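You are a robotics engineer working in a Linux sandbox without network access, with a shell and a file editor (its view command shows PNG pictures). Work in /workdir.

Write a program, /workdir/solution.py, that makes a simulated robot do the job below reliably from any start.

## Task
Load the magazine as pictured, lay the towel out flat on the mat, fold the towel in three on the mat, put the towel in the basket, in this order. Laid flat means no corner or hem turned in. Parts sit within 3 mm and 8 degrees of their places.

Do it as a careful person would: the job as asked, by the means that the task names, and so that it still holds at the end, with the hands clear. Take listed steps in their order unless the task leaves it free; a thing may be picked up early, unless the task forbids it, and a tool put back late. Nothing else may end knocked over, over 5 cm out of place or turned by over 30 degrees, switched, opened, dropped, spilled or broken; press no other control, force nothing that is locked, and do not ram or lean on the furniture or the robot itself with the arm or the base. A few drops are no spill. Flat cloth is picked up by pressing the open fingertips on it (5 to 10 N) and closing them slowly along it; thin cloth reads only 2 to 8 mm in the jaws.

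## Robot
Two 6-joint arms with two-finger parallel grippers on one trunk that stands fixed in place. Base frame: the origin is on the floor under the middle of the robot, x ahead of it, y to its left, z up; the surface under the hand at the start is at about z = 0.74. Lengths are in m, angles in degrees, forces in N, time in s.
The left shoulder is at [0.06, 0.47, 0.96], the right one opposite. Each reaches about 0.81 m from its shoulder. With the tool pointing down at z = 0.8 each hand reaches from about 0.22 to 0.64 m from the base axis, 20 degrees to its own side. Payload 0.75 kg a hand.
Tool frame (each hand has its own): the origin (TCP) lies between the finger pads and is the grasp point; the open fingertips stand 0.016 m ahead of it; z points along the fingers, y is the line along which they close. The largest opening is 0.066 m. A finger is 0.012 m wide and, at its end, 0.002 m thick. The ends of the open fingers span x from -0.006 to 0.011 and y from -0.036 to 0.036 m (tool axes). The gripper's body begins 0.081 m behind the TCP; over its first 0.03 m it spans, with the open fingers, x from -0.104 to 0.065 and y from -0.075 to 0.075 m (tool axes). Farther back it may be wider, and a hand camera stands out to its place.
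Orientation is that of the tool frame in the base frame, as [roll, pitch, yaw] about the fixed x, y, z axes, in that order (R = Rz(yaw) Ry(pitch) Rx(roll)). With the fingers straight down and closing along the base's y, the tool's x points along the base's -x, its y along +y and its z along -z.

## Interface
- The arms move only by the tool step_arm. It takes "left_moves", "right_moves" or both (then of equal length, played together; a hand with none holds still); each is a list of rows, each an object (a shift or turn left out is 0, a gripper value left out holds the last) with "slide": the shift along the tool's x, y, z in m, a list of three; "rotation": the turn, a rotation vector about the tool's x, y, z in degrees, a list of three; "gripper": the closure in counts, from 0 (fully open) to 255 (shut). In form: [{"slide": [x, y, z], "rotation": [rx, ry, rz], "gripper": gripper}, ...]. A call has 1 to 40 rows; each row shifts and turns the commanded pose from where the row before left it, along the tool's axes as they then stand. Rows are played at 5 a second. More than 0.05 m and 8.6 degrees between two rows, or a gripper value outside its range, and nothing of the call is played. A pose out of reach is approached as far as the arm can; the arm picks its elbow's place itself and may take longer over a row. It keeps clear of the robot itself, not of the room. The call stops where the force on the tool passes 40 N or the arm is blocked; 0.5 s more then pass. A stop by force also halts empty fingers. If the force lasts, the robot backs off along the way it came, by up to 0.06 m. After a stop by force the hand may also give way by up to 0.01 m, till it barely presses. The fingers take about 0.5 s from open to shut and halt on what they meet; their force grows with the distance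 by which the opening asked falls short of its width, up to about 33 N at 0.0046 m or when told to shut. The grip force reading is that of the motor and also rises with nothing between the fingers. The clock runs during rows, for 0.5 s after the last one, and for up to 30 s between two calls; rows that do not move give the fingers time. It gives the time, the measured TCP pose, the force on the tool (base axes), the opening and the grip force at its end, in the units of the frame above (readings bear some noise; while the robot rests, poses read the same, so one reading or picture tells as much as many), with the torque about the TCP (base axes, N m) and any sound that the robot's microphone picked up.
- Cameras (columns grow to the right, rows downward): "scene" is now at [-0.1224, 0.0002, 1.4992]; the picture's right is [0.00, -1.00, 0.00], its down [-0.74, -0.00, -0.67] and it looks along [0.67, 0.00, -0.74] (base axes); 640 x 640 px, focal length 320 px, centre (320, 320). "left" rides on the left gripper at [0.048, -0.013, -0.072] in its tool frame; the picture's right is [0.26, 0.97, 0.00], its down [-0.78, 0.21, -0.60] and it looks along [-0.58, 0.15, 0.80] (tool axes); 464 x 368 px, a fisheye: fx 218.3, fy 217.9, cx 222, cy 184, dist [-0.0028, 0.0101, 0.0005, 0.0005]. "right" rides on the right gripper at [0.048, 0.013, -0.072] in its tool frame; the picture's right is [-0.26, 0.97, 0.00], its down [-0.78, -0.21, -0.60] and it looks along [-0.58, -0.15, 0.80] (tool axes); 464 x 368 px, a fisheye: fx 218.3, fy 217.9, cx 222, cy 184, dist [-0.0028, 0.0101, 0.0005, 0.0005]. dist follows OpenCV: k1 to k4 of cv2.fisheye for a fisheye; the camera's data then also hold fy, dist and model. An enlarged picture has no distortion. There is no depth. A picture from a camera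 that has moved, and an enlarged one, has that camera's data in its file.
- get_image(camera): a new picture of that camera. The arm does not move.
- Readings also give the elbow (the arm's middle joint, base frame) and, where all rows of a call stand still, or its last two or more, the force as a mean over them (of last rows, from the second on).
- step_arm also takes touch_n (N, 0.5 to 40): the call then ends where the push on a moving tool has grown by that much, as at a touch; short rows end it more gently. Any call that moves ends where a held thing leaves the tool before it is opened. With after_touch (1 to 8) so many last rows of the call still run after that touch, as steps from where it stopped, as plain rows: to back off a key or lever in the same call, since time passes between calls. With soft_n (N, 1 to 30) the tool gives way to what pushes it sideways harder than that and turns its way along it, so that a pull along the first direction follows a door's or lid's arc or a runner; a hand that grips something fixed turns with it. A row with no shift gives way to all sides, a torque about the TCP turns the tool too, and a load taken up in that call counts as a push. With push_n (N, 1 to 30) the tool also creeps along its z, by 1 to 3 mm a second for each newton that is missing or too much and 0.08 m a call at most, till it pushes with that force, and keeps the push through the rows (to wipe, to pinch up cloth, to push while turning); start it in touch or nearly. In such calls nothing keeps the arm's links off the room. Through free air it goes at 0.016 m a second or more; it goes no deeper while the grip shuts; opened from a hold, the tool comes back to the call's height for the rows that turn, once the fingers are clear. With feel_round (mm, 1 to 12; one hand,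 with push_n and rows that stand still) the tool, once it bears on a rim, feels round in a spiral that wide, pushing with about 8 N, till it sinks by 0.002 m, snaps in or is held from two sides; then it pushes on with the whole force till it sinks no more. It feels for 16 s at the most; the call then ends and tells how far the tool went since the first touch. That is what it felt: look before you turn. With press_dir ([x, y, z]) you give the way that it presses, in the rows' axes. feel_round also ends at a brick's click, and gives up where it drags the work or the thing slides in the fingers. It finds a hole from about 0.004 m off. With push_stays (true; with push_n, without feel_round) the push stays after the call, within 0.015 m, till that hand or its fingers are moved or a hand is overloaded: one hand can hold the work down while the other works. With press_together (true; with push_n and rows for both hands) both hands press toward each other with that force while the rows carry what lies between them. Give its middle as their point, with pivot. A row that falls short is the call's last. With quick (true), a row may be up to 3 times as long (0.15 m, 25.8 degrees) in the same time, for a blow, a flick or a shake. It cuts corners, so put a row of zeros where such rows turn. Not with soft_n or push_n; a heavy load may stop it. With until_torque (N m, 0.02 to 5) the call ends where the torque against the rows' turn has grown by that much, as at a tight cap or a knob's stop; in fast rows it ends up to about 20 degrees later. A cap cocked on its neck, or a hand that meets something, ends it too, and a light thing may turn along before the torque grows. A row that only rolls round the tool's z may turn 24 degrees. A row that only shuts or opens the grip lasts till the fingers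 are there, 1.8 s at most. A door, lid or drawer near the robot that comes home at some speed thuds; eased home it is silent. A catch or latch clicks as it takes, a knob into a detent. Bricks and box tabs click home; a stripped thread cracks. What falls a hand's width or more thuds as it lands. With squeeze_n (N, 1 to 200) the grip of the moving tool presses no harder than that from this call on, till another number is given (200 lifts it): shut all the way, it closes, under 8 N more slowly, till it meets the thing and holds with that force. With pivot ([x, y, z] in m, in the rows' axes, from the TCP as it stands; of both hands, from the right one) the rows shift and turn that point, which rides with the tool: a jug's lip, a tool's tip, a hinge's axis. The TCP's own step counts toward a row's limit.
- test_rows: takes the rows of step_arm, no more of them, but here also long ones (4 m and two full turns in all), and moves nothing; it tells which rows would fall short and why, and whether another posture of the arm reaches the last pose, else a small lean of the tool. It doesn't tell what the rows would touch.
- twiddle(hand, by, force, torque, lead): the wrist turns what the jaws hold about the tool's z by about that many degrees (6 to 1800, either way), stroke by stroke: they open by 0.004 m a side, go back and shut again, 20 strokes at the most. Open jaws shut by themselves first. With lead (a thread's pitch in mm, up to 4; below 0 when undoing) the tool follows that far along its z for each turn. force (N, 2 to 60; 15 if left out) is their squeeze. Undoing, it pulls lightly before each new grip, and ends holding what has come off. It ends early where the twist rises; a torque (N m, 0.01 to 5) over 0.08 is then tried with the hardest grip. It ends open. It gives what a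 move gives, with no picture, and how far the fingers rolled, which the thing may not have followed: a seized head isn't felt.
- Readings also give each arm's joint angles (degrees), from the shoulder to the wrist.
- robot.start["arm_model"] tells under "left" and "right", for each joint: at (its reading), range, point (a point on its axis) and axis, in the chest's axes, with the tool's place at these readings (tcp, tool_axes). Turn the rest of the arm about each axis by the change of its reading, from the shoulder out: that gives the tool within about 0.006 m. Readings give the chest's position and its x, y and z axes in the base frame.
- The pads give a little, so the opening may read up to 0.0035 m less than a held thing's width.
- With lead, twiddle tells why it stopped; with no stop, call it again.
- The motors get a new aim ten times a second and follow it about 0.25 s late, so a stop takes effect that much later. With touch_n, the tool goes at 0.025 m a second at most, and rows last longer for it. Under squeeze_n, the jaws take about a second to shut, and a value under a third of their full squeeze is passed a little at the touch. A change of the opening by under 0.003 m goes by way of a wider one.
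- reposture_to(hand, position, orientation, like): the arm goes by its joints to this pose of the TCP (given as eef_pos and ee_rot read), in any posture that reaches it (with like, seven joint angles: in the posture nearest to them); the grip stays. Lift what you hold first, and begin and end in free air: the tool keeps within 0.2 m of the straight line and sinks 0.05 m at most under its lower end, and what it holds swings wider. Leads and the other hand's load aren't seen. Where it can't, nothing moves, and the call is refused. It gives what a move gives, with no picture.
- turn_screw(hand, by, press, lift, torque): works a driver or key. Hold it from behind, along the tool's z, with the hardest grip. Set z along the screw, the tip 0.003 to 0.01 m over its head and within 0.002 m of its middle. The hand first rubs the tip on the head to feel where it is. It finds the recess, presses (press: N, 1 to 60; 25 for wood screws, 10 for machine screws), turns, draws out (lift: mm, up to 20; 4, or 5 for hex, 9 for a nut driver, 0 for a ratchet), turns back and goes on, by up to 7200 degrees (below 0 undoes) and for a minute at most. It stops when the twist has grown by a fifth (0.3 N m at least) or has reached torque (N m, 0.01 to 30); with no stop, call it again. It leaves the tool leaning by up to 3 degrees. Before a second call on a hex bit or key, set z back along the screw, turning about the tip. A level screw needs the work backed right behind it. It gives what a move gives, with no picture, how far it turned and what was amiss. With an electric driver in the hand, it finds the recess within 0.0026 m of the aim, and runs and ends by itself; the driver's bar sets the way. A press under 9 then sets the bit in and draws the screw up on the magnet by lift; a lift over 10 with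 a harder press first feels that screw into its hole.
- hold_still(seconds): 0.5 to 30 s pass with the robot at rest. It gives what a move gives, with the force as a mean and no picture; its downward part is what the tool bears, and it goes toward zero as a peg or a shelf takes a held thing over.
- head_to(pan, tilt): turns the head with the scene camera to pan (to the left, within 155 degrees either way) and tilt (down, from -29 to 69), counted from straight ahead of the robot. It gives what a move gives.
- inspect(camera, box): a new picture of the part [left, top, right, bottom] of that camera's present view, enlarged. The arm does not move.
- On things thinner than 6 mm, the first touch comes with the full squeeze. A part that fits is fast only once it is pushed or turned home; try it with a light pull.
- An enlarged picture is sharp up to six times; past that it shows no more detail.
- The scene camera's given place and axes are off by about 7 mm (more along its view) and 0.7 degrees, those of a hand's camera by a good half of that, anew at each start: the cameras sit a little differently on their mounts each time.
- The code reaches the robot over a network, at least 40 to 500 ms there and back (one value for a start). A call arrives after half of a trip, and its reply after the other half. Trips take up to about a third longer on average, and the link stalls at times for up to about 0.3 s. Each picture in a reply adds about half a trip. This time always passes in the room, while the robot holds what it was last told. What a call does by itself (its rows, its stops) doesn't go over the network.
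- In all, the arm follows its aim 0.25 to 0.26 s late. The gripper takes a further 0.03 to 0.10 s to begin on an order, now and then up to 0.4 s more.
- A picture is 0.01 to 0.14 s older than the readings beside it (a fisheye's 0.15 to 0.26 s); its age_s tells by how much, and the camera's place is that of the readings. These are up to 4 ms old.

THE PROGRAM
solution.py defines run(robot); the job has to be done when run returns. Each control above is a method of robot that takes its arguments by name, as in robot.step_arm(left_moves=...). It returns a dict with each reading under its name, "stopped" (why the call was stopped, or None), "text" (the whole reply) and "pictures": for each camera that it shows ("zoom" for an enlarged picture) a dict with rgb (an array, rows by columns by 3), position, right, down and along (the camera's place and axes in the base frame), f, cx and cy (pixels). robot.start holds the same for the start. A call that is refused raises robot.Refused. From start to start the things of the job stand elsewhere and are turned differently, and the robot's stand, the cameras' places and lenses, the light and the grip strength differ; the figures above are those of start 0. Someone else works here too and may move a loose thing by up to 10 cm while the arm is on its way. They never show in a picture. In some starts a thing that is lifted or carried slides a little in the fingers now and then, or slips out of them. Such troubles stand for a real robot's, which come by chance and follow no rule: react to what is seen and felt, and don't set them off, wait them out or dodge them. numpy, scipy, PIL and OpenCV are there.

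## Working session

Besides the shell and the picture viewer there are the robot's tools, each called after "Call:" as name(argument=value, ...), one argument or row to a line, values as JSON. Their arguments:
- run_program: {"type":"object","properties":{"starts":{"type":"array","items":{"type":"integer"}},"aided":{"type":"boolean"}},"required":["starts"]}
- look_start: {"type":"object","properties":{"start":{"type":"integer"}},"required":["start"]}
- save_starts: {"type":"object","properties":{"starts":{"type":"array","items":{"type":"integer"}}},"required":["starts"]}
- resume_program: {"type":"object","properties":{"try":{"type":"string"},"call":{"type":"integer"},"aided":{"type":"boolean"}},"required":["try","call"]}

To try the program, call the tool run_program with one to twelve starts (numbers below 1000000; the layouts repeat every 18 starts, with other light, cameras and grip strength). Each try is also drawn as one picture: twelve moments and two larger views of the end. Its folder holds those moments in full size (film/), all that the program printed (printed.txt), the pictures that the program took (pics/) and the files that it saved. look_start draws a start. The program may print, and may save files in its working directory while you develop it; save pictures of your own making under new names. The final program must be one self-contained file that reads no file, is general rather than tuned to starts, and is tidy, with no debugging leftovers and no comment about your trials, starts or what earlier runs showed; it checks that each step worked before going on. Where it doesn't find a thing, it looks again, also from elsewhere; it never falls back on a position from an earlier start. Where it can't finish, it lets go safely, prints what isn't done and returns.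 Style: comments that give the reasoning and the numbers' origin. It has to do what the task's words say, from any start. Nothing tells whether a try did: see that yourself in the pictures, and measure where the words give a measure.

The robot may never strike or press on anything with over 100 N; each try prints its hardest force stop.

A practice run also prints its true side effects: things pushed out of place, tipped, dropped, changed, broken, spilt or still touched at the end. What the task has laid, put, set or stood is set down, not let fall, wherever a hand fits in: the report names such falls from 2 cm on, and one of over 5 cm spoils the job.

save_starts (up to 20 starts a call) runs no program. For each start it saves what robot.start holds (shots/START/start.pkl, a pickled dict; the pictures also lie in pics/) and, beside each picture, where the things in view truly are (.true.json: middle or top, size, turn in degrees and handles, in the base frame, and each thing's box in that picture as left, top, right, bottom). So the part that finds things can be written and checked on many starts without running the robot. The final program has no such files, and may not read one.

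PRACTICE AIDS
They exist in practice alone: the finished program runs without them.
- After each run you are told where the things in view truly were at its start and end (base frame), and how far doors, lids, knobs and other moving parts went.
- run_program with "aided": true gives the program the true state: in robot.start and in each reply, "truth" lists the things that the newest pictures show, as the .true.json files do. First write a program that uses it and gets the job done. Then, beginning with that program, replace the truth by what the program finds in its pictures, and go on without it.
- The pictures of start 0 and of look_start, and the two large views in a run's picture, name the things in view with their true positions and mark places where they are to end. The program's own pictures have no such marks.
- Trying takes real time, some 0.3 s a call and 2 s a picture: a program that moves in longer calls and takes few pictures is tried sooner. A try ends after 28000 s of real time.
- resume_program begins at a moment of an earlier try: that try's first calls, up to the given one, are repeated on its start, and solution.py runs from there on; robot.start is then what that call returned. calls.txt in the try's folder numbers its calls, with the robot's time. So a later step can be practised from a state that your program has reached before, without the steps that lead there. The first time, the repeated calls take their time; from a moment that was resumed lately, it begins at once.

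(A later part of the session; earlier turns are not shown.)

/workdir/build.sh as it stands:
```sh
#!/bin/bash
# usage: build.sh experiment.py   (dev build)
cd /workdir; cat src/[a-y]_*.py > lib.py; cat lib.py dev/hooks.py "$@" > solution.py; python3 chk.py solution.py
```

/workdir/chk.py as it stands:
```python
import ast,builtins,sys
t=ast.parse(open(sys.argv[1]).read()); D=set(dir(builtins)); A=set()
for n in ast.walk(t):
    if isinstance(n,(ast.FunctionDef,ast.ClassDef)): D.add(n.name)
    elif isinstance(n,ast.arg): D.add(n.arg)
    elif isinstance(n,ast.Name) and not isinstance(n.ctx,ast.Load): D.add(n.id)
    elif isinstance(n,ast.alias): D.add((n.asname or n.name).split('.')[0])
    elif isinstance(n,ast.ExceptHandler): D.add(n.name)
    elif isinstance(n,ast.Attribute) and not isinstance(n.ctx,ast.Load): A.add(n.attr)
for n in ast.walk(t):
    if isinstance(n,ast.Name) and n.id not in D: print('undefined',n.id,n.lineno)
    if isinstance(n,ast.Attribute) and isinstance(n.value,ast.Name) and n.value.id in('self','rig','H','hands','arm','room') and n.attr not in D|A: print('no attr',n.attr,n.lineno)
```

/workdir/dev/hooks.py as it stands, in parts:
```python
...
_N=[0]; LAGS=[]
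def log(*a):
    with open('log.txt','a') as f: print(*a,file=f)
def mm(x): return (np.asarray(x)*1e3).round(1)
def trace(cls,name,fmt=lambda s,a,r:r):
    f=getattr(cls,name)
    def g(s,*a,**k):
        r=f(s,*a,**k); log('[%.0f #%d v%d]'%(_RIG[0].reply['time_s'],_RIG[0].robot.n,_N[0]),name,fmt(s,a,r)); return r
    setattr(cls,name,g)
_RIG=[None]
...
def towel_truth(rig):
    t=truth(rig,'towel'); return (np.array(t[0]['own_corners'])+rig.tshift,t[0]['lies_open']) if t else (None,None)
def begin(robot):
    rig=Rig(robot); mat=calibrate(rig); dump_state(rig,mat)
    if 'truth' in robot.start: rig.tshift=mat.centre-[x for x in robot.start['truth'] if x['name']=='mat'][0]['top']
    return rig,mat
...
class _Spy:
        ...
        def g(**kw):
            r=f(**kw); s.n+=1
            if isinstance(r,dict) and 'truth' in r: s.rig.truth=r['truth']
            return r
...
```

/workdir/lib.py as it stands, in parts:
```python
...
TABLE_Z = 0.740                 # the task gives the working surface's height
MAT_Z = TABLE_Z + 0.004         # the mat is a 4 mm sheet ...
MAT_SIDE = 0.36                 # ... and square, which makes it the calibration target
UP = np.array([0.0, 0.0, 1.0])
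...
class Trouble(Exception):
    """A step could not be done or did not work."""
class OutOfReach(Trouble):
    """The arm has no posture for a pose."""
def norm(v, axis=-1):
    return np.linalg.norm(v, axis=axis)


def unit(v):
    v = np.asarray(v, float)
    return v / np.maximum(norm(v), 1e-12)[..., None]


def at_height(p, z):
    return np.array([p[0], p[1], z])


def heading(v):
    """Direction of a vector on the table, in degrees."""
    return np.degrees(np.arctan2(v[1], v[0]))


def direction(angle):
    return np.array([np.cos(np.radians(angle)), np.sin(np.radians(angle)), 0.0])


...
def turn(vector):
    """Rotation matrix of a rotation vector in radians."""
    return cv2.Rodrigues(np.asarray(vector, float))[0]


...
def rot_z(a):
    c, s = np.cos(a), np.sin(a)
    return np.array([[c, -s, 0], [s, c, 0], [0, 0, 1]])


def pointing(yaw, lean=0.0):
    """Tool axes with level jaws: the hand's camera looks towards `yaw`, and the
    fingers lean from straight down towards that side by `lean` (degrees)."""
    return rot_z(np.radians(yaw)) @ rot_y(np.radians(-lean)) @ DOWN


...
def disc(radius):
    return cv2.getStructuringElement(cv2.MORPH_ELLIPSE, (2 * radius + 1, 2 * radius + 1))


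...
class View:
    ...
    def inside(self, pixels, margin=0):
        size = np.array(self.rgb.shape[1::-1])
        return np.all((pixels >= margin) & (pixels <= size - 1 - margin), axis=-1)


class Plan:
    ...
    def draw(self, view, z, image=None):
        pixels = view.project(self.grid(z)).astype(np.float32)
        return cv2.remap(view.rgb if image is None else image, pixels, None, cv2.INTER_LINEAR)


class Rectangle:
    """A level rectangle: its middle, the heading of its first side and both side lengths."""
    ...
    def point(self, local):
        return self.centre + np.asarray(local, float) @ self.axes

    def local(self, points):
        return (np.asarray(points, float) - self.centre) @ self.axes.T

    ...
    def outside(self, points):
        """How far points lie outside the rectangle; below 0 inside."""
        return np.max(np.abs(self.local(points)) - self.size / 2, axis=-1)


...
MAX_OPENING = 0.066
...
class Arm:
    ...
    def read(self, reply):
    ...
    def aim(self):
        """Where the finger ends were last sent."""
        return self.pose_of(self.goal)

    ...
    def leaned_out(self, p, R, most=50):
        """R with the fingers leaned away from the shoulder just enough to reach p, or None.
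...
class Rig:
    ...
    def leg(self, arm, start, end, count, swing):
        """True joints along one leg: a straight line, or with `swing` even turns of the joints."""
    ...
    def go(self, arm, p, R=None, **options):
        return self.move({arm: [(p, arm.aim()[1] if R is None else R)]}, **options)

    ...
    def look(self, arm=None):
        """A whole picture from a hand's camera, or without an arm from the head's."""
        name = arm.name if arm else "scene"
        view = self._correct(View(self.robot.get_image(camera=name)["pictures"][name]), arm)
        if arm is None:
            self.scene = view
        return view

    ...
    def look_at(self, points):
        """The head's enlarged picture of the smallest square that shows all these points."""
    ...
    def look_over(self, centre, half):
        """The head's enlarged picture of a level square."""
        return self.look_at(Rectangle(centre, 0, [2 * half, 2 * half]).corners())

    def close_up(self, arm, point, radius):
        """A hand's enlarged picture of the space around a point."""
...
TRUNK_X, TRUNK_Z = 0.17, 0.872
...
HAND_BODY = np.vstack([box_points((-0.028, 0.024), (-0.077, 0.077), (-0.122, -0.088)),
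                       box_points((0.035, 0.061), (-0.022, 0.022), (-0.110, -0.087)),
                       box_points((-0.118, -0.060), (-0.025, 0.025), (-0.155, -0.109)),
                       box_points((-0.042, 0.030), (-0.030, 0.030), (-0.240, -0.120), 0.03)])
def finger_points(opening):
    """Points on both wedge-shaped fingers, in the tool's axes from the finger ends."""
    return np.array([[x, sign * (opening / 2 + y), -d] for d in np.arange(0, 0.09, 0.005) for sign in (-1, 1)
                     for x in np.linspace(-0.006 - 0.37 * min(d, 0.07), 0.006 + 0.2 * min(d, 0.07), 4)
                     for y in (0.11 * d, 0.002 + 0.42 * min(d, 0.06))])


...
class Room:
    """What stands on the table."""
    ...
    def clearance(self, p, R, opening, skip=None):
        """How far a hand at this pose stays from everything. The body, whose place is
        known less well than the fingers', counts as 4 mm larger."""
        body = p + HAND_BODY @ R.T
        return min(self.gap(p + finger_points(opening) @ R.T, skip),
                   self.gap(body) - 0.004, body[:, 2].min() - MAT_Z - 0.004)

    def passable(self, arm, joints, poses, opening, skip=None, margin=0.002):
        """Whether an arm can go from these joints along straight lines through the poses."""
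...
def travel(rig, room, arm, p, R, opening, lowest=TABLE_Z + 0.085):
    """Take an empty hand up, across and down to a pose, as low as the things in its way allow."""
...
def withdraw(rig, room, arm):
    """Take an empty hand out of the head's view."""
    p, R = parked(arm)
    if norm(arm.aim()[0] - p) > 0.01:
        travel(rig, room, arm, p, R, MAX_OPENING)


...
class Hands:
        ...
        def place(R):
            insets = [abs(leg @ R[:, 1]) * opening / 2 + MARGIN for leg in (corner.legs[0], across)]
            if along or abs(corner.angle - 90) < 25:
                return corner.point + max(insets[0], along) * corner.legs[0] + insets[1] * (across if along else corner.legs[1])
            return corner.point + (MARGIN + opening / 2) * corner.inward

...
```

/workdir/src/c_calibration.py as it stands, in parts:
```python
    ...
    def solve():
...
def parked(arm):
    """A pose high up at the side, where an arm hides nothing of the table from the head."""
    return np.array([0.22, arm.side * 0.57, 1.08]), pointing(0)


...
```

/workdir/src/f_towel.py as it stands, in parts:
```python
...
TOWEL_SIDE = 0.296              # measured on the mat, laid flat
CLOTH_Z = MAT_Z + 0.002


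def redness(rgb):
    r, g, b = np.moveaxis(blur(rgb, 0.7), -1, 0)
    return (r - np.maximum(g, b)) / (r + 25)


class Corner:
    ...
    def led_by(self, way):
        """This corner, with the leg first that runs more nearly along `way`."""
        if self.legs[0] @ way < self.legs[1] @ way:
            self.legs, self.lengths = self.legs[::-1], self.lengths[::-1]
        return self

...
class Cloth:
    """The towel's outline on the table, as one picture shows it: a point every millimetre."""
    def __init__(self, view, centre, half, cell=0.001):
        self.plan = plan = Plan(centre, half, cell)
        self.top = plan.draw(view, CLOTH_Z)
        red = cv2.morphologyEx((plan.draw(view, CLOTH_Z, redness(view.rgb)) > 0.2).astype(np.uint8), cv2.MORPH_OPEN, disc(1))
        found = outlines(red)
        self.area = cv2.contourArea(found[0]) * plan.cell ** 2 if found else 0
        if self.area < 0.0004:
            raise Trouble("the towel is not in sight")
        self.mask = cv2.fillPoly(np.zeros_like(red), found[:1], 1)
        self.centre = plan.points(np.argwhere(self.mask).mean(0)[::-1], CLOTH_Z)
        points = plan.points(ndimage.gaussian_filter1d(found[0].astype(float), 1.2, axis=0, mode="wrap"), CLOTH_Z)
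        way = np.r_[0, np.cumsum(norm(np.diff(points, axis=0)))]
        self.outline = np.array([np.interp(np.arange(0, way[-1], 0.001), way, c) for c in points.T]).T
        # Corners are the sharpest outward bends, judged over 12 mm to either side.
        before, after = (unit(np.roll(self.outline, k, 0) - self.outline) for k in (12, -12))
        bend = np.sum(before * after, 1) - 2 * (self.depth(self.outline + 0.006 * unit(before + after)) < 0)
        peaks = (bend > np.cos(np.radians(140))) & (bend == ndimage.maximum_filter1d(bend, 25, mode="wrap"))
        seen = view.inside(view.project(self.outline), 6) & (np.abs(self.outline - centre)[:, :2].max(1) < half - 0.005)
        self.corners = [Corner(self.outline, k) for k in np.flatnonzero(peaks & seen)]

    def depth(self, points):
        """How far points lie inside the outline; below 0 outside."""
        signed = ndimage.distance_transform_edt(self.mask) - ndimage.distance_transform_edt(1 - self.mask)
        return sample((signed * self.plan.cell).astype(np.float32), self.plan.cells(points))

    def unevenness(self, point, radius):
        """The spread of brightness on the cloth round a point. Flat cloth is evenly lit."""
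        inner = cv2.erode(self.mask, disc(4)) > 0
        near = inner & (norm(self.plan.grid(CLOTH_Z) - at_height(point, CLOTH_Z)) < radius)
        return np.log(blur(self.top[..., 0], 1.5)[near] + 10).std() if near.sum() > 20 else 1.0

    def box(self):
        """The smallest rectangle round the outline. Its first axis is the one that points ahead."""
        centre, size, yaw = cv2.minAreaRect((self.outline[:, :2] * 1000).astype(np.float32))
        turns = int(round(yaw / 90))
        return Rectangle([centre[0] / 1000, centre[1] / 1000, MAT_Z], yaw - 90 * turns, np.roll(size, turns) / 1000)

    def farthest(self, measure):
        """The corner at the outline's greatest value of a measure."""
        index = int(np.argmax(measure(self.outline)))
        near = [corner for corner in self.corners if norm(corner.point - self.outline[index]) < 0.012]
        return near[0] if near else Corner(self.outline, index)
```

View /workdir/m.png

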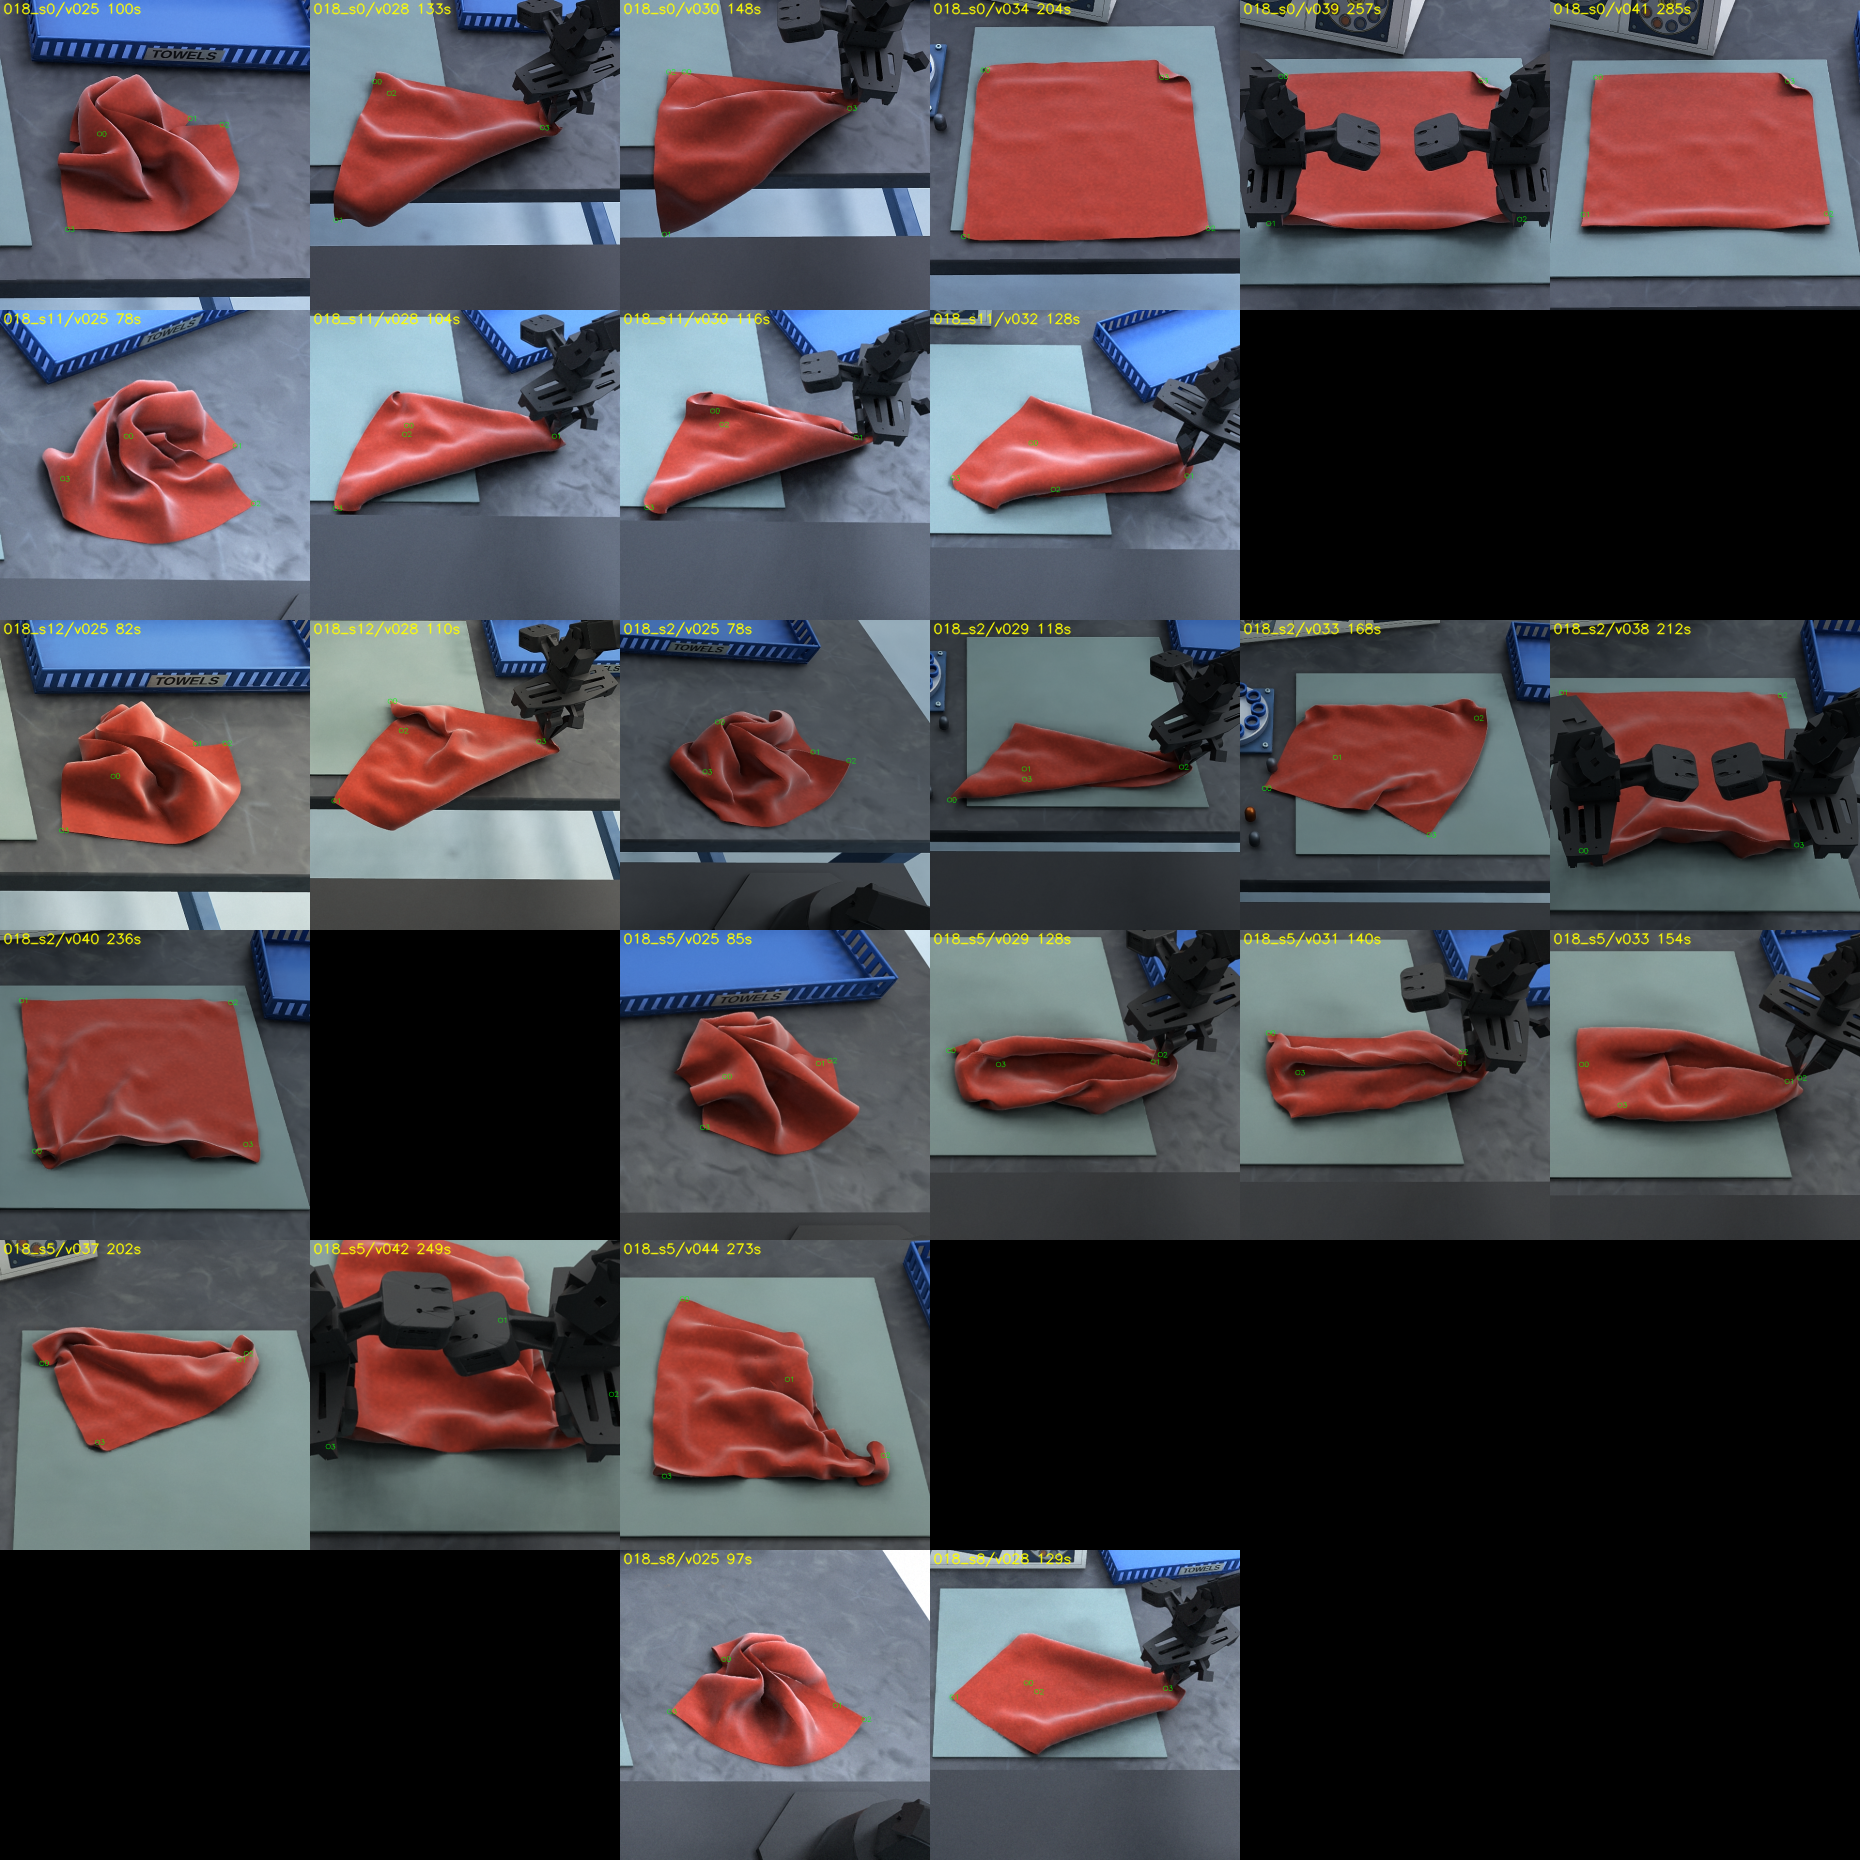

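```bash
cd /workdir && cat > src/g_hands.py <<'E'


# ----------------------------------------------------------------------------
# Handling cloth
# ----------------------------------------------------------------------------

PINCH = 0.044                   # the opening that a pinch starts from; narrower ones raise no pleat
MARGIN = 0.008                  # from a finger end's middle to the hem: half its width and 2 mm
CLOTH_THICKNESS = 0.0035        # where fingers come to rest on it
SHOULDER_STIFFNESS = 300        # N m per rad, from the force readings against the depth of a command


def hand_points(p, R):
    return p + np.vstack([HAND_BODY, finger_points(0.03)[::3]]) @ R.T


def raised(pose, height):
    return pose[0] + height * UP, pose[1]


def tilted(R, towards, angle):
    """Tool axes with the fingers swung towards a level direction by so many degrees."""
    return turn(np.radians(angle) * np.cross(towards, UP)) @ R


class Grip:
    """A pinch at p with axes R. The inner finger stays in place, so that the rest of the towel
    is not pulled, and the outer one gathers the cloth. At the edge of a stack the outer finger
    runs on the table, `step` lower than the inner one, and so takes all layers along."""

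    def __init__(self, p, R, opening, inward, step=0.0):
        self.p, self.R, self.opening, self.step = p, R, opening, step
        self.inward = unit(at_height(R[:, 1], 0)) * np.sign(R[:, 1] @ inward)

    def pose(self, opening):
        """The hand's pose when it has closed to an opening."""
        opening = max(opening, 2.2 * self.step, 0.002)      # a gathered stack lies double
        angle = np.degrees(np.arcsin(self.step / opening))
        inner = self.p + self.opening / 2 * self.inward + self.step * UP
        return inner - opening / 2 * tilted(self.inward, self.inward, angle), tilted(self.R, self.inward, angle)

    def poses(self, count):
        return [self.pose(opening) for opening in np.linspace(self.opening, 0, count)]


class Hands:
    """Pinching, carrying, laying and wiping cloth."""

    def __init__(self, rig, room):
        self.rig, self.room, self.mat = rig, room, room.mat
        self.left, self.right = self.arms = rig.arms
        self.grips = {}

    def other(self, arm):
        return self.right if arm is self.left else self.left

    def see(self):
        """The towel as the head sees it, with the empty hands away: first found, then enlarged."""
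        for arm in self.arms:
            if arm not in self.grips:
                withdraw(self.rig, self.room, arm)
        rough = Cloth(self.rig.look(), self.mat.centre * [1, 0, 1] + [0, -0.1, 0], 0.65, 0.003)
        low, high = rough.outline.min(0), rough.outline.max(0)
        centre, half = (low + high) / 2, (high - low).max() / 2 + 0.03
        return Cloth(self.rig.look_over(centre, half), centre, half + 0.02)

    def check_unmoved(self, cloth):
        """Someone may have moved the towel while the hands were on their way."""
        plan = cloth.plan
        view = self.rig.look_over(cloth.centre, plan.size * plan.cell / 2)
        red = plan.draw(view, CLOTH_Z, redness(view.rgb)) > RED
        if np.sum(red & (cv2.dilate(cloth.mask, disc(6)) == 0)) * plan.cell ** 2 > 0.0004:
            raise Trouble("the towel has been moved")

    # --- poses ---

    def over(self, p, R, gap=0.0, opening=0.0):
        """The pose at which the lowest corner of the finger ends is `gap` over a layer of cloth at p."""
        ground = MAT_Z if self.mat.outside(p) < 0 else TABLE_Z
        lowest = 0.006 * abs(R[2, 0]) + (opening / 2 + 0.002) * abs(R[2, 1])
        return at_height(p, ground + CLOTH_THICKNESS + lowest + gap), R

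    def reaching(self, arm, p, R=None):
        """A pose at p with axes R, leaned away from the shoulder as far as it takes to get there.
        Without R the hand faces away from the shoulder."""
        R = pointing(heading(p - arm.shoulder), 10) if R is None else R
        R = arm.leaned_out(p, R, int(100 - np.degrees(np.arccos(np.clip(-R[2, 2], -1, 1)))))
        if R is None:
            raise OutOfReach("the %s arm cannot hold the towel there" % arm.name)
        return p, R

    def stance(self, arm, plan, yaw, slack, lean, opening=0.0, beside=None):
        """Tool axes R with level jaws that let an arm work through the poses `plan(R)`, as near to
        `yaw` and `lean` as reach and room allow. The yaw may differ by `slack` degrees; with 90,
        any will do. `beside` holds the other hand's poses, if it is to move."""
        options = [(abs(tilt - lean) + 0.5 * abs(off) + flip / 9, yaw + off + flip, tilt) for tilt in range(-12, 53, 4)
                   for off in range(-slack, slack + 1, 15) for flip in ((0, 180) if slack == 90 else (0,))]
        beside = np.vstack([hand_points(*pose) for pose in beside or [self.other(arm).aim()]])
        for _, turned, tilt in sorted(options):
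            try:
                poses = plan(pointing(turned, tilt))
                poses = [raised(poses[0], 0.05)] + poses + [raised(poses[-1], 0.035)]
                # A nearly straight wrist turns wildly; 1 cm of reach is kept for corrections.
                if (all(abs(arm.solve(p + extra * unit(p - arm.shoulder), R)[4]) > np.radians(10) for p, R in poses for extra in (0.01, 0))
                        and all(cdist(hand_points(*pose), beside).min() > 0.025 for pose in poses[1:-1])
                        and self.room.passable(arm, arm.solve(*poses[0]), poses, opening, margin=0.003)):
                    return pointing(turned, tilt)
            except OutOfReach:
                continue
        raise OutOfReach("the %s hand cannot get at the towel" % arm.name)

    # --- motions ---

    def move(self, *stages, **options):
        """Go through stages {arm: pose}, and make sure that what was held still is."""
        reason = self.rig.move({arm: [stage[arm] for stage in stages] for arm in stages[0]}, persist=True, **options)
        if reason:
            raise Trouble("a move was cut short (%s)" % reason)
        for arm in self.grips:
            if not self.holds(arm):
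                raise Trouble("the towel slipped from the %s hand" % arm.name)

    def holds(self, arm):
        """Thin cloth reads 2 to 8 mm in the jaws, and empty jaws 0."""
        return arm.opening > 0.0008

    def hover(self, arm, pose, opening):
        travel(self.rig, self.room, arm, *raised(pose, 0.05), opening, TABLE_Z + 0.11)

    def rise(self, arms):
        """Go 4 cm up, leaning further where the reach ends."""
        self.move({arm: self.reaching(arm, *raised(arm.aim(), 0.04)) for arm in arms}, speed=0.08)

    def press(self, poses, force, opening=None):
        """Come down on the cloth near these poses, till each hand presses with about this force.
        A soft arm presses by staying behind its aim. Returns how far the aims lie over the poses."""
        heights = dict.fromkeys(poses, 0.008)
        self.move({arm: raised(pose, 0.008) for arm, pose in poses.items()}, speed=0.08, opening=opening, rest=1)
        free = {arm: np.clip((arm.pose()[0] - arm.aim()[0])[2], -0.002, 0.002) for arm in poses}
        for _ in range(8):
            missing = {arm: force * norm((p - arm.shoulder)[:2]) ** 2 / SHOULDER_STIFFNESS
                       + free[arm] - (arm.pose()[0] - arm.aim()[0])[2] for arm, (p, _) in poses.items()}
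            # 4 mm over the expected top, a hand that is behind has not necessarily met anything.
            going = [arm for arm in poses if missing[arm] > (0.0007 if heights[arm] < 0.004 else -0.002)]
            if not going:
                break
            for arm in going:
                heights[arm] -= np.clip(missing[arm] + 0.001, 0.002, 0.005)
            self.move({arm: raised(pose, heights[arm]) for arm, pose in poses.items()}, speed=0.03, rest=1)
        return heights

    def grip_for(self, p, R, opening, inward, step=0.0):
        return Grip(self.over(p, R, -CLOTH_THICKNESS if step else 0)[0], R, opening, inward, step)

    def pinch(self, grips, force=5):
        """From over the cloth: press the finger ends on it, close them along it in 2 s, and lift 2 cm."""
        heights = self.press({arm: grip.pose(grip.opening) for arm, grip in grips.items()}, force,
                             max(grip.opening for grip in grips.values()))
        self.move(*[{arm: raised(grip.poses(11)[k], heights[arm]) for arm, grip in grips.items()} for k in range(1, 11)],
                  opening=0.0, rows=1, rest=2)
        self.move({arm: raised(grip.pose(0), 0.02) for arm, grip in grips.items()}, speed=0.06, rest=1)
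        self.grips.update({arm: grip for arm, grip in grips.items() if self.holds(arm)})
        return all(arm in self.grips for arm in grips)

    def corner_grip(self, corner, R, opening, along=0.0):
        """The pinch with these axes that has both fingers just inside a corner, or on its first
        leg `along` from the tip."""
        across = unit(corner.legs[1] - (corner.legs[1] @ corner.legs[0]) * corner.legs[0])
        insets = [abs(leg @ R[:, 1]) * opening / 2 + MARGIN for leg in (corner.legs[0], across)]
        if along:
            p = corner.point + max(insets[0], along) * corner.legs[0] + insets[1] * across
        elif abs(corner.angle - 90) < 25:
            p = corner.point + insets[0] * corner.legs[0] + insets[1] * corner.legs[1]
        else:
            p = corner.point + (MARGIN + opening / 2) * corner.inward
        return self.grip_for(p, R, opening, corner.inward)

    def corner_stance(self, arm, corner, slack, opening=PINCH, along=0.0, beside=None):
        """Axes that close along a corner's first leg. With them the hand faces ahead once that
        leg is stretched towards the other hand."""
        return self.stance(arm, lambda R: self.corner_grip(corner, R, opening, along).poses(2),
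                           heading(corner.legs[0]) + 90 * arm.side, slack, 12, opening, beside)

    def take(self, arm, corner, slack=90, along=0.0, R=None):
        """Pinch a corner, as the hand's own camera sees it. Each new attempt takes more cloth."""
        R = self.corner_stance(arm, corner, slack, PINCH, along) if R is None else R
        for opening in (PINCH, PINCH + 0.008, PINCH + 0.016):
            grip = self.corner_grip(corner, R, opening, along)
            self.hover(arm, (grip.p, R), MAX_OPENING)
            seen = Cloth(self.rig.close_up(arm, grip.p, 0.085), grip.p, 0.075)
            near = [c.point for c in seen.corners if norm(c.point - corner.point) < 0.025 and c.inward @ corner.inward > 0.7]
            if near:
                corner.point = min(near, key=lambda point: norm(point - corner.point))
                grip = self.corner_grip(corner, R, opening, along)
            if seen.depth(grip.p) < 0 or abs(seen.depth(corner.point)) > 0.025:
                raise Trouble("the towel's corner is not where it was")
            if self.pinch({arm: grip}):
                return
        raise Trouble("the %s hand got no hold of the towel" % arm.name)

    def let_go(self, *arms):
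        """Set the held cloth down, open the fingers and rise."""
        self.move({arm: self.over(*arm.aim(), 0.005, 0.03) for arm in arms}, speed=0.06)
        for arm in arms:
            del self.grips[arm]
        self.move({arm: arm.aim() for arm in arms}, opening=0.03, rest=2)
        self.rise(arms)

    def give_up_hold(self):
        """After a mishap: lay down whatever is held, as well as can be done from here."""
        held, self.grips = [arm for arm in self.grips if self.holds(arm)], {}
        for arm in held:
            p, R = arm.aim()
            for z in np.arange(MAT_Z + 0.02, p[2], 0.02):
                low = at_height(p, z), arm.leaned_out(at_height(p, z), R)
                if low[1] is not None and self.room.passable(arm, arm.goal, [low], 0.03):
                    self.rig.go(arm, *low, speed=0.12, persist=True)
                    break
        for arm in self.arms:
            self.rig.grip(arm, 0.03, 2)

    def fingertips(self, ways, force):
        """Press a fingertip of each hand, shut, on the first point of its way along the cloth.
        Returns a function that gives the stage at a share of the ways."""
        axes, beside = {}, None
        for arm in sorted(ways, key=lambda arm: -norm(ways[arm][-1] - arm.shoulder)):
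            axes[arm] = self.stance(arm, lambda R: [self.over(p, R) for p in ways[arm]], heading(ways[arm][0] - arm.shoulder),
                                    90, 16, beside=beside or [parked(self.other(arm))])
            beside = [self.over(p, axes[arm]) for p in ways[arm]]
        # The hand that is nearest to the other's place goes first.
        for arm in sorted(ways, key=lambda arm: norm(arm.aim()[0] - ways[self.other(arm)][0])):
            self.hover(arm, self.over(ways[arm][0], axes[arm]), 0.0)
        heights = self.press({arm: self.over(ways[arm][0], axes[arm]) for arm in ways}, force)
        return lambda share: {arm: self.over(start + share * (end - start), axes[arm], heights[arm]) for arm, (start, end) in ways.items()}

    def tug(self, ways):
        """Slide a fingertip of each hand from start to end, taking the cloth along.
        Cloth that is pulled too hard keeps wrinkles, so this ends once the hands fall behind."""
        stage = self.fingertips(ways, 3)

        def behind():
            return sum((arm.aim()[0] - arm.pose()[0]) @ unit(end - start) for arm, (start, end) in ways.items())

        first, longest = behind(), max(norm(end - start) for start, end in ways.values())
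        for share in np.linspace(0, 1, int(np.ceil(longest / 0.006)) + 1)[1:]:
            self.move(stage(share), speed=0.03, rest=1)
            if behind() - first > 0.016:
                break
        self.rise(ways)
E
cat > src/h_laundry.py <<'E'


# ----------------------------------------------------------------------------
# The towel: laying it flat, folding it and putting it away
# ----------------------------------------------------------------------------

def slope(span, drop):
    """(distance to go, height) along a run that lays hanging cloth down. The hand must go
    sideways faster than it sinks, or the cloth piles up under it; the last 3 cm pull it taut."""
    return [(0.03 + (span - 0.03) * share, drop * share) for share in (1, 0.75, 0.5, 0.25, 0)] + [(0, 0)]


class Laundry(Hands):
    """The three steps with the towel."""

    def __init__(self, rig, room):
        super().__init__(rig, room)
        self.ahead, self.across = self.mat.axes
        # The towel is to lie towards the robot and its middle, where both hands reach it best:
        # 15 mm inside the mat's near edge, but 10 cm clear of the trunk.
        near = max(-MAT_SIDE / 2 + 0.015, TRUNK_X + 0.1 - self.mat.centre[0])
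        self.place = Rectangle(self.mat.point([near + TOWEL_SIDE / 2, np.clip(-0.2 * self.mat.centre[1], -0.012, 0.012)]),
                               self.mat.yaw, [TOWEL_SIDE] * 2)

    # --- with one corner in the hand ---

    def trail(self):
        """Let the towel hang from the right hand, then lay it along the front of the table while
        moving to the right. The corner that hung lowest ends up trailing, in the left hand's reach."""
        arm, p = self.right, self.right.aim()[0]
        # The lane begins short of the magazine and stays in sight beyond the trunk.
        lane, first = max(self.mat.centre[0] - 0.06, 0.36), np.clip(self.mat.centre[1] + 0.17, 0.05, 0.12)
        self.move({arm: self.reaching(arm, at_height(p, TABLE_Z + 0.15))}, speed=0.15, swing=True)
        stages = []
        for left, height in slope(0.46, 0.38):
            q = np.array([lane, first - 0.46 + left, TABLE_Z + 0.02 + height])
            stages.append({arm: self.reaching(arm, q, pointing(heading(q - arm.shoulder), 140 * height))})
        top = np.array([lane, (p[1] + first) / 2, TABLE_Z + 0.44])
        self.move({arm: self.reaching(arm, top, pointing(heading(top - arm.shoulder), 55))}, stages[0], speed=0.2, swing=True, rest=4)
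        self.move(*stages[1:], speed=0.15)

    def hold_true_corner(self, cloth):
        """Get a real corner into the right hand, and return the opposite one. What looks like a
        corner on a heap may be a fold; then the towel trails short, and its tip is taken instead."""
        corners = sorted(cloth.corners, key=cloth.doubt)
        for _ in range(3):
            self.take(self.right, *self.first_in_reach(self.right, corners))
            self.trail()
            held = self.right.pose()[0]
            tip = self.see().farthest(lambda outline: norm(outline - held))
            # The diagonal is 0.42 m, of which the pinch and the lifted end take up to 9 cm.
            if norm(tip.point - held) > 0.325:
                return tip
            self.let_go(self.right)
            corners = [tip]
        raise Trouble("no corner of the towel was found")

    def first_in_reach(self, arm, corners, along=0.0):
        """The first corner on the table that a hand can take, with the hand's axes."""
        for corner in corners:
            if self.mat.local(corner.point)[0] > -TABLE_EDGE:
                try:
                    return corner, self.corner_stance(arm, corner, 90, along), along
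                except OutOfReach:
                    continue
        raise OutOfReach("no corner of the towel is in the %s hand's reach" % arm.name)

    # --- with two points in the hands ---

    def pair(self, middle, height, width, axes):
        """The stage with the hands on either side of `middle`."""
        return {arm: self.reaching(arm, at_height(middle + arm.side * width / 2 * self.across, MAT_Z + height), axes.get(arm))
                for arm in self.arms}

    def hang(self, middle, drop, axes, most):
        """Lift the towel clear and draw the hands apart till it is taut, which shows in their
        falling behind. Returns their distance."""
        width = min(norm(self.left.pose()[0] - self.right.pose()[0]), most)
        self.move({arm: self.reaching(arm, at_height(arm.aim()[0], TABLE_Z + 0.12), arm.aim()[1] if axes else None)
                   for arm in self.arms}, speed=0.12, swing=not axes)
        self.move(self.pair(middle, drop + 0.07, width, axes), speed=0.15, rest=2)
        while width < most:
            width += 0.012
            self.move(self.pair(middle, drop + 0.07, width, axes), speed=0.06, rest=1)
            reached = norm(self.left.pose()[0] - self.right.pose()[0])
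            if width - reached > 0.007:
                return reached - 0.003
        return width

    def lay(self, end, way, width, drop, axes):
        """Lay the hanging towel down, moving away from the robot (way 1) or towards it (-1) till
        the hands are at `end`. The run-up is as long as the trunk, the card and the arms allow."""
        room = MAT_SIDE / 2 - self.mat.local(end)[0] if way < 0 else end[0] - TRUNK_X - 0.06
        for span in np.arange(min(room, drop + 0.07), 0.15, -0.01):
            try:
                stages = [self.pair(end - way * left * self.ahead, 0.015 + height, width, axes) for left, height in slope(span, drop)]
            except OutOfReach:
                continue
            self.move(stages[0], speed=0.15, rest=4)
            return self.move(*stages[1:], speed=0.12)
        raise OutOfReach("the towel cannot be laid there")

    def lay_away(self, drop, most):
        """Lay what hangs between the hands with its free end towards the robot."""
        width = self.hang(at_height(self.place.point([-0.06, 0]), 0), drop, {}, most)
        side = min(0.17 - width / 2, max(-self.mat.centre[1], -0.02))       # short of the magazine
        for far in np.arange(0.14, -0.05, -0.01):
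            end = self.mat.point([far, side])
            poses = {arm: end + arm.side * width / 2 * self.across + 0.012 * UP for arm in self.arms}
            poses = {arm: (p, arm.leaned_out(p, pointing(heading(p - arm.shoulder), 10), 34)) for arm, p in poses.items()}
            if all(R is not None and self.room.clearance(p, R, 0.03) > 0.004 for p, R in poses.values()):
                return self.lay(end, 1, width, drop, {})
        raise OutOfReach("there is no room to spread the towel")

    def open_out(self, cloth):
        """From any heap to a towel that lies roughly open, its near corners free.

        Held at a corner and on a hem 7 cm from the opposite one, the towel hangs in two unequal
        flaps. Laid down so, the longer flap shows a corner that is next to the first."""
        tip = self.hold_true_corner(cloth)
        tip.led_by(tip.legs[int(np.argmax(tip.lengths))])
        self.take(self.left, *self.first_in_reach(self.left, [tip], np.clip(tip.lengths[0] - 0.015, 0.055, 0.08)))
        self.lay_away(0.24, 0.30)
        self.let_go(self.left)
        held = self.right.pose()[0]
        corner = self.see().farthest(lambda outline: -outline @ self.ahead)
        self.take(self.left, *self.first_in_reach(self.left, [corner.led_by(held - corner.point)]))
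        self.lay_away(0.28, 0.26)
        self.let_go(*self.arms)

    def near_corners(self, cloth):
        """The ends {arm: corner} of a whole hem that faces the robot, or None."""
        best = 0.3, None
        for first in cloth.corners:
            for second in cloth.corners:
                hem = first.point - second.point
                beyond = direction(heading(hem) - 90)
                if (0.24 < norm(hem) < 0.315 and beyond @ self.ahead > 0.6 and (cloth.centre - first.point) @ beyond > 0.06
                        and first.inward @ hem < 0 < second.inward @ hem and min(first.inward @ beyond, second.inward @ beyond) > 0.3):
                    doubt = (cloth.doubt(first) + cloth.doubt(second)) / 2 + abs(norm(hem) - TOWEL_SIDE) + 0.1 * (1 - beyond @ self.ahead)
                    if doubt < best[0]:
                        best = doubt, {self.left: first, self.right: second}
        return best[1]

    def lay_in_place(self, corners):
        """Take the near hem's ends, lay the towel on the mat and undo the two pinches."""
        hem = unit(corners[self.left].point - corners[self.right].point)
        axes, beside = {}, [parked(self.right)]
        for arm in self.arms:
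            corners[arm].led_by(-arm.side * hem)
            axes[arm] = self.corner_stance(arm, corners[arm], 45, beside=beside)
            beside = self.corner_grip(corners[arm], axes[arm], PINCH).poses(2)
        for arm in self.arms:
            self.take(arm, corners[arm], axes[arm])
        # Tilted, the hands have more room, and the outer fingers come down first.
        back = rot_z(np.radians(heading(self.across) - heading(hem)))
        axes = {arm: tilted(back @ axes[arm], -arm.side * self.across, 17) for arm in self.arms}
        width = self.hang(self.place.centre, 0.29, axes, 0.24)
        end = self.place.point([-TOWEL_SIDE / 2 + MARGIN, 0])
        self.lay(end, -1, width, 0.29, axes)

        def stage(half, gap, opening):
            """With the outer fingers `half` from the hem's middle."""
            return {arm: self.over(end + arm.side * (half - opening / 2) * self.across, arm.aim()[1], gap, opening) for arm in self.arms}

        # Coming down inwards turns the corners' tips outwards; the outer fingers then draw the pleats out.
        half = width / 2 - 0.012
        self.move(stage(half + 0.004, 0.008, 0), speed=0.04)
        self.grips = {}
        heights = self.press(stage(half, 0, 0), 3)
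        for target, opening in ((half + 0.016, 0.032), (TOWEL_SIDE / 2 - 0.002, 0.032)):
            self.move({arm: raised(pose, heights[arm]) for arm, pose in stage(target, 0, opening).items()},
                      speed=0.03, opening=opening, rows=4, rest=1)
        self.rise(self.arms)

    # --- smoothing ---

    def smooth(self, cloth):
        box = cloth.box()
        outline = box.local(cloth.outline)
        for u in (-box.size[0] / 2 + 0.016, 0, box.size[0] / 2 - 0.035):
            v = outline[np.abs(outline[:, 0] - u) < 0.004, 1]
            if TOWEL_SIDE - np.ptp(v) > 0.008:
                self.tug({arm: (box.point([u, hem - arm.side * 0.012]), box.point([u, arm.side * (TOWEL_SIDE / 2 - 0.008)]))
                          for arm, hem in ((self.left, v.max()), (self.right, v.min()))})

    # --- folding ---

    def fold(self, cloth):
        """Fold in three like a Z, in one motion: both side hems are pinched a third from the far
        end, and that line is carried over to the near hem. The far third follows and ends on top."""
        box = cloth.box()
        ahead, third = box.axes[0], box.size[0] / 3
        radius = third - PINCH / 2

        def grip(arm, R):
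            return self.grip_for(box.point([third / 2, arm.side * (box.size[1] / 2 - 0.018)]), R, PINCH, -ahead)

        def arc(arm, R):
            """About the first crease; the hand rolls a little with the cloth."""
            poses = []
            for angle in (45, 70, 90, 115, 140, 160, 180):
                p = box.point([-third / 2 + radius * np.cos(np.radians(angle)), arm.side * (box.size[1] / 2 - 0.018)])
                height = max(0.005 + radius * np.sin(np.radians(angle)), 0.02)
                poses.append(self.reaching(arm, at_height(p, MAT_Z + height), tilted(R, ahead, angle / 8)))
            return poses

        axes, beside = {}, [parked(self.right)]
        for arm in self.arms:
            axes[arm] = self.stance(arm, lambda R: grip(arm, R).poses(2) + arc(arm, R), box.yaw - 90 * arm.side, 30, 12, PINCH, beside)
            beside = grip(arm, axes[arm]).poses(2)
        grips = {arm: grip(arm, axes[arm]) for arm in self.arms}
        for arm in self.arms:
            self.hover(arm, grips[arm].pose(PINCH), PINCH)
        self.check_unmoved(cloth)
        if not self.pinch(grips):
            raise Trouble("a side of the towel was not caught")
        arcs = {arm: arc(arm, axes[arm]) for arm in self.arms}
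        self.move(*[dict(zip(arcs, poses)) for poses in zip(*arcs.values())], speed=0.08)
        self.let_go(*self.arms)

    # --- the basket ---

    def stow(self, cloth):
        """Take the strip's right end and draw it over the basket's left rim. Its tail stays in
        touch with the table, which keeps the layers together."""
        arm, box, basket = self.right, cloth.box(), self.room.basket
        across, opening = box.axes[1], 0.064
        edge = box.point([-0.008, -box.size[1] / 2])

        def grip(R):
            return self.grip_for(edge + (opening / 2 - 0.006) * across, R, opening, across, 3 * CLOTH_THICKNESS)

        R = self.stance(arm, lambda R: grip(R).poses(6), box.yaw, 0, 24, opening / 2)
        self.hover(arm, grip(R).pose(opening), MAX_OPENING)
        self.check_unmoved(cloth)
        if not self.pinch({arm: grip(R)}, 4):
            raise Trouble("the folded towel was not caught")
        p = arm.aim()[0]
        self.move({arm: (p + 0.01 * across + 0.06 * UP, arm.aim()[1])}, speed=0.08)
        self.rig.look_over(box.centre, 0.2)
        turned = rot_z(np.radians(basket.yaw + 90 - box.yaw)) @ R
        self.move({arm: self.reaching(arm, at_height(p + 0.02 * across + 0.03 * box.axes[0], MAT_Z + 0.19), R)}, speed=0.12)
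        for u, height in ((-0.24, 0.21), (-0.14, 0.21), (-0.05, 0.19), (0.02, 0.14), (0.07, 0.08), (0.115, 0.03), (0.105, 0.02)):
            self.move({arm: self.reaching(arm, at_height(basket.point([u, -0.012]), MAT_Z + height), turned)}, speed=0.1)
        self.let_go(arm)
E
python3 - <<'E'
s=open('src/f_towel.py').read()
s=s.replace('''CLOTH_Z = MAT_Z + 0.002
''','''CLOTH_Z = MAT_Z + 0.002
TABLE_EDGE = 0.215              # from the mat's middle towards the robot
RED = 0.2                       # the towel's redness is about 0.5, that of all else near 0
''').replace("redness(view.rgb)) > 0.2)","redness(view.rgb)) > RED)")
s=s.replace('''    def box(self):''','''    def doubt(self, corner):
        """Low for a real corner: a right angle with straight legs and flat cloth inside."""
        return abs(corner.angle - 90) / 100 + 3 * self.unevenness(corner.point, 0.04) - 3 * min(*corner.lengths, 0.05)

    def box(self):''')
open('src/f_towel.py','w').write(s)
s=open('src/g_hands.py').read()
s=s.replace("def corner_stance(self, arm, corner, slack, opening=PINCH, along=0.0, beside=None):","def corner_stance(self, arm, corner, slack, along=0.0, beside=None):")
s=s.replace('''self.corner_grip(corner, R, opening, along).poses(2),
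                           heading(corner.legs[0]) + 90 * arm.side, slack, 12, opening, beside)''','''self.corner_grip(corner, R, PINCH, along).poses(2),
                           heading(corner.legs[0]) + 90 * arm.side, slack, 12, PINCH, beside)''')
s=s.replace("def take(self, arm, corner, slack=90, along=0.0, R=None):","def take(self, arm, corner, R, along=0.0):")
s=s.replace("        R = self.corner_stance(arm, corner, slack, PINCH, along) if R is None else R\n","")
open('src/g_hands.py','w').write(s)
E
cat > dev/tr_tow.py <<'E'
def cs(c): return '(%d,%d) %d° %d/%d'%(*c.point[:2]*1e3,c.angle,*np.array(c.lengths)*1e3)
def _pn(s,a,r):
    return '; '.join('%s at %s close %d lean %d open %d -> %.1f'%(arm.name,mm(g.p[:2]),heading(g.inward),np.degrees(np.arccos(-g.R[2,2])),g.opening*1e3,arm.opening*1e3) for arm,g in a[0].items())
trace(Hands,'pinch',_pn)
def _see(s,a,r):
    tt(); b=r.box(); return 'area %.2f box %s %s %.0f '%(r.area/TOWEL_SIDE**2,mm(b.centre[:2]),mm(b.size),b.yaw)+' | '.join(cs(c)+' d%.2f'%r.doubt(c) for c in r.corners)
trace(Hands,'see',_see)
trace(Hands,'tug',lambda s,a,r:(tt(),[[mm(p[:2]) for p in x] for x in a[0].values()],r)[1:])
trace(Hands,'press',lambda s,a,r:[(k.name[0],mm(h),mm((k.pose()[0]-k.aim()[0])[2]),k.force[2]) for k,h in r.items()])
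trace(Laundry,'hang',lambda s,a,r:(mm(r),s.rig.look_at([s.left.pose()[0]+[0,0.08,0.03],s.right.pose()[0]-[0,0.08,0.36]]))[0])
trace(Laundry,'lay',lambda s,a,r:(mm(a[0][:2]),a[1]))
def tt(tag=''):
    rig=_RIG[0]; c,o=towel_truth(rig) if hasattr(rig,'truth') and hasattr(rig,'tshift') else (None,None)
    if c is not None: log('[%.0f #%d v%d]'%(rig.reply['time_s'],rig.robot.n,_N[0]),tag,'truth',((c-[0,0,0.744])*1000).round().astype(int).tolist(),o)
E
cat > dev/e22.py <<'E'
def main(robot):
    rig,mat=begin(robot); rig.look(); room=Room(rig,mat); H=Laundry(rig,room)
    for k in range(4):
        try:
            cl=H.see(); cs_=H.near_corners(cl); log('ROUND',k,'call',rig.robot.n,cs_ and [cs(c) for c in cs_.values()])
            if cs_ is None: H.open_out(cl); continue
            H.lay_in_place(cs_); cl=H.see()
            if cl.area>0.84*TOWEL_SIDE**2: break
        except Trouble as e:
            import traceback; log('TROUBLE',repr(e),[f.name for f in traceback.extract_tb(e.__traceback__)][1:]); H.give_up_hold()
    else: return
    log('call',rig.robot.n); H.smooth(cl); cl=H.see(); log('call',rig.robot.n)
    H.fold(cl); cl=H.see(); log('call',rig.robot.n); H.stow(cl); H.see()
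E
./build.sh dev/tr_tow.py dev/e22.py; grep -n "def parked" -A8 src/c_calibration.py
```

```text
undefined STATE 2077
189:def parked(arm):
190-    """A pose high up at the side, where an arm hides nothing of the table from the head."""
191-    return np.array([0.22, arm.side * 0.57, 1.08]), pointing(0)
192-
193-
194-def park(rig, *arms):
195-    rig.move({arm: [parked(arm)] for arm in arms}, swing=True, speed=0.25)
196-
197-
```

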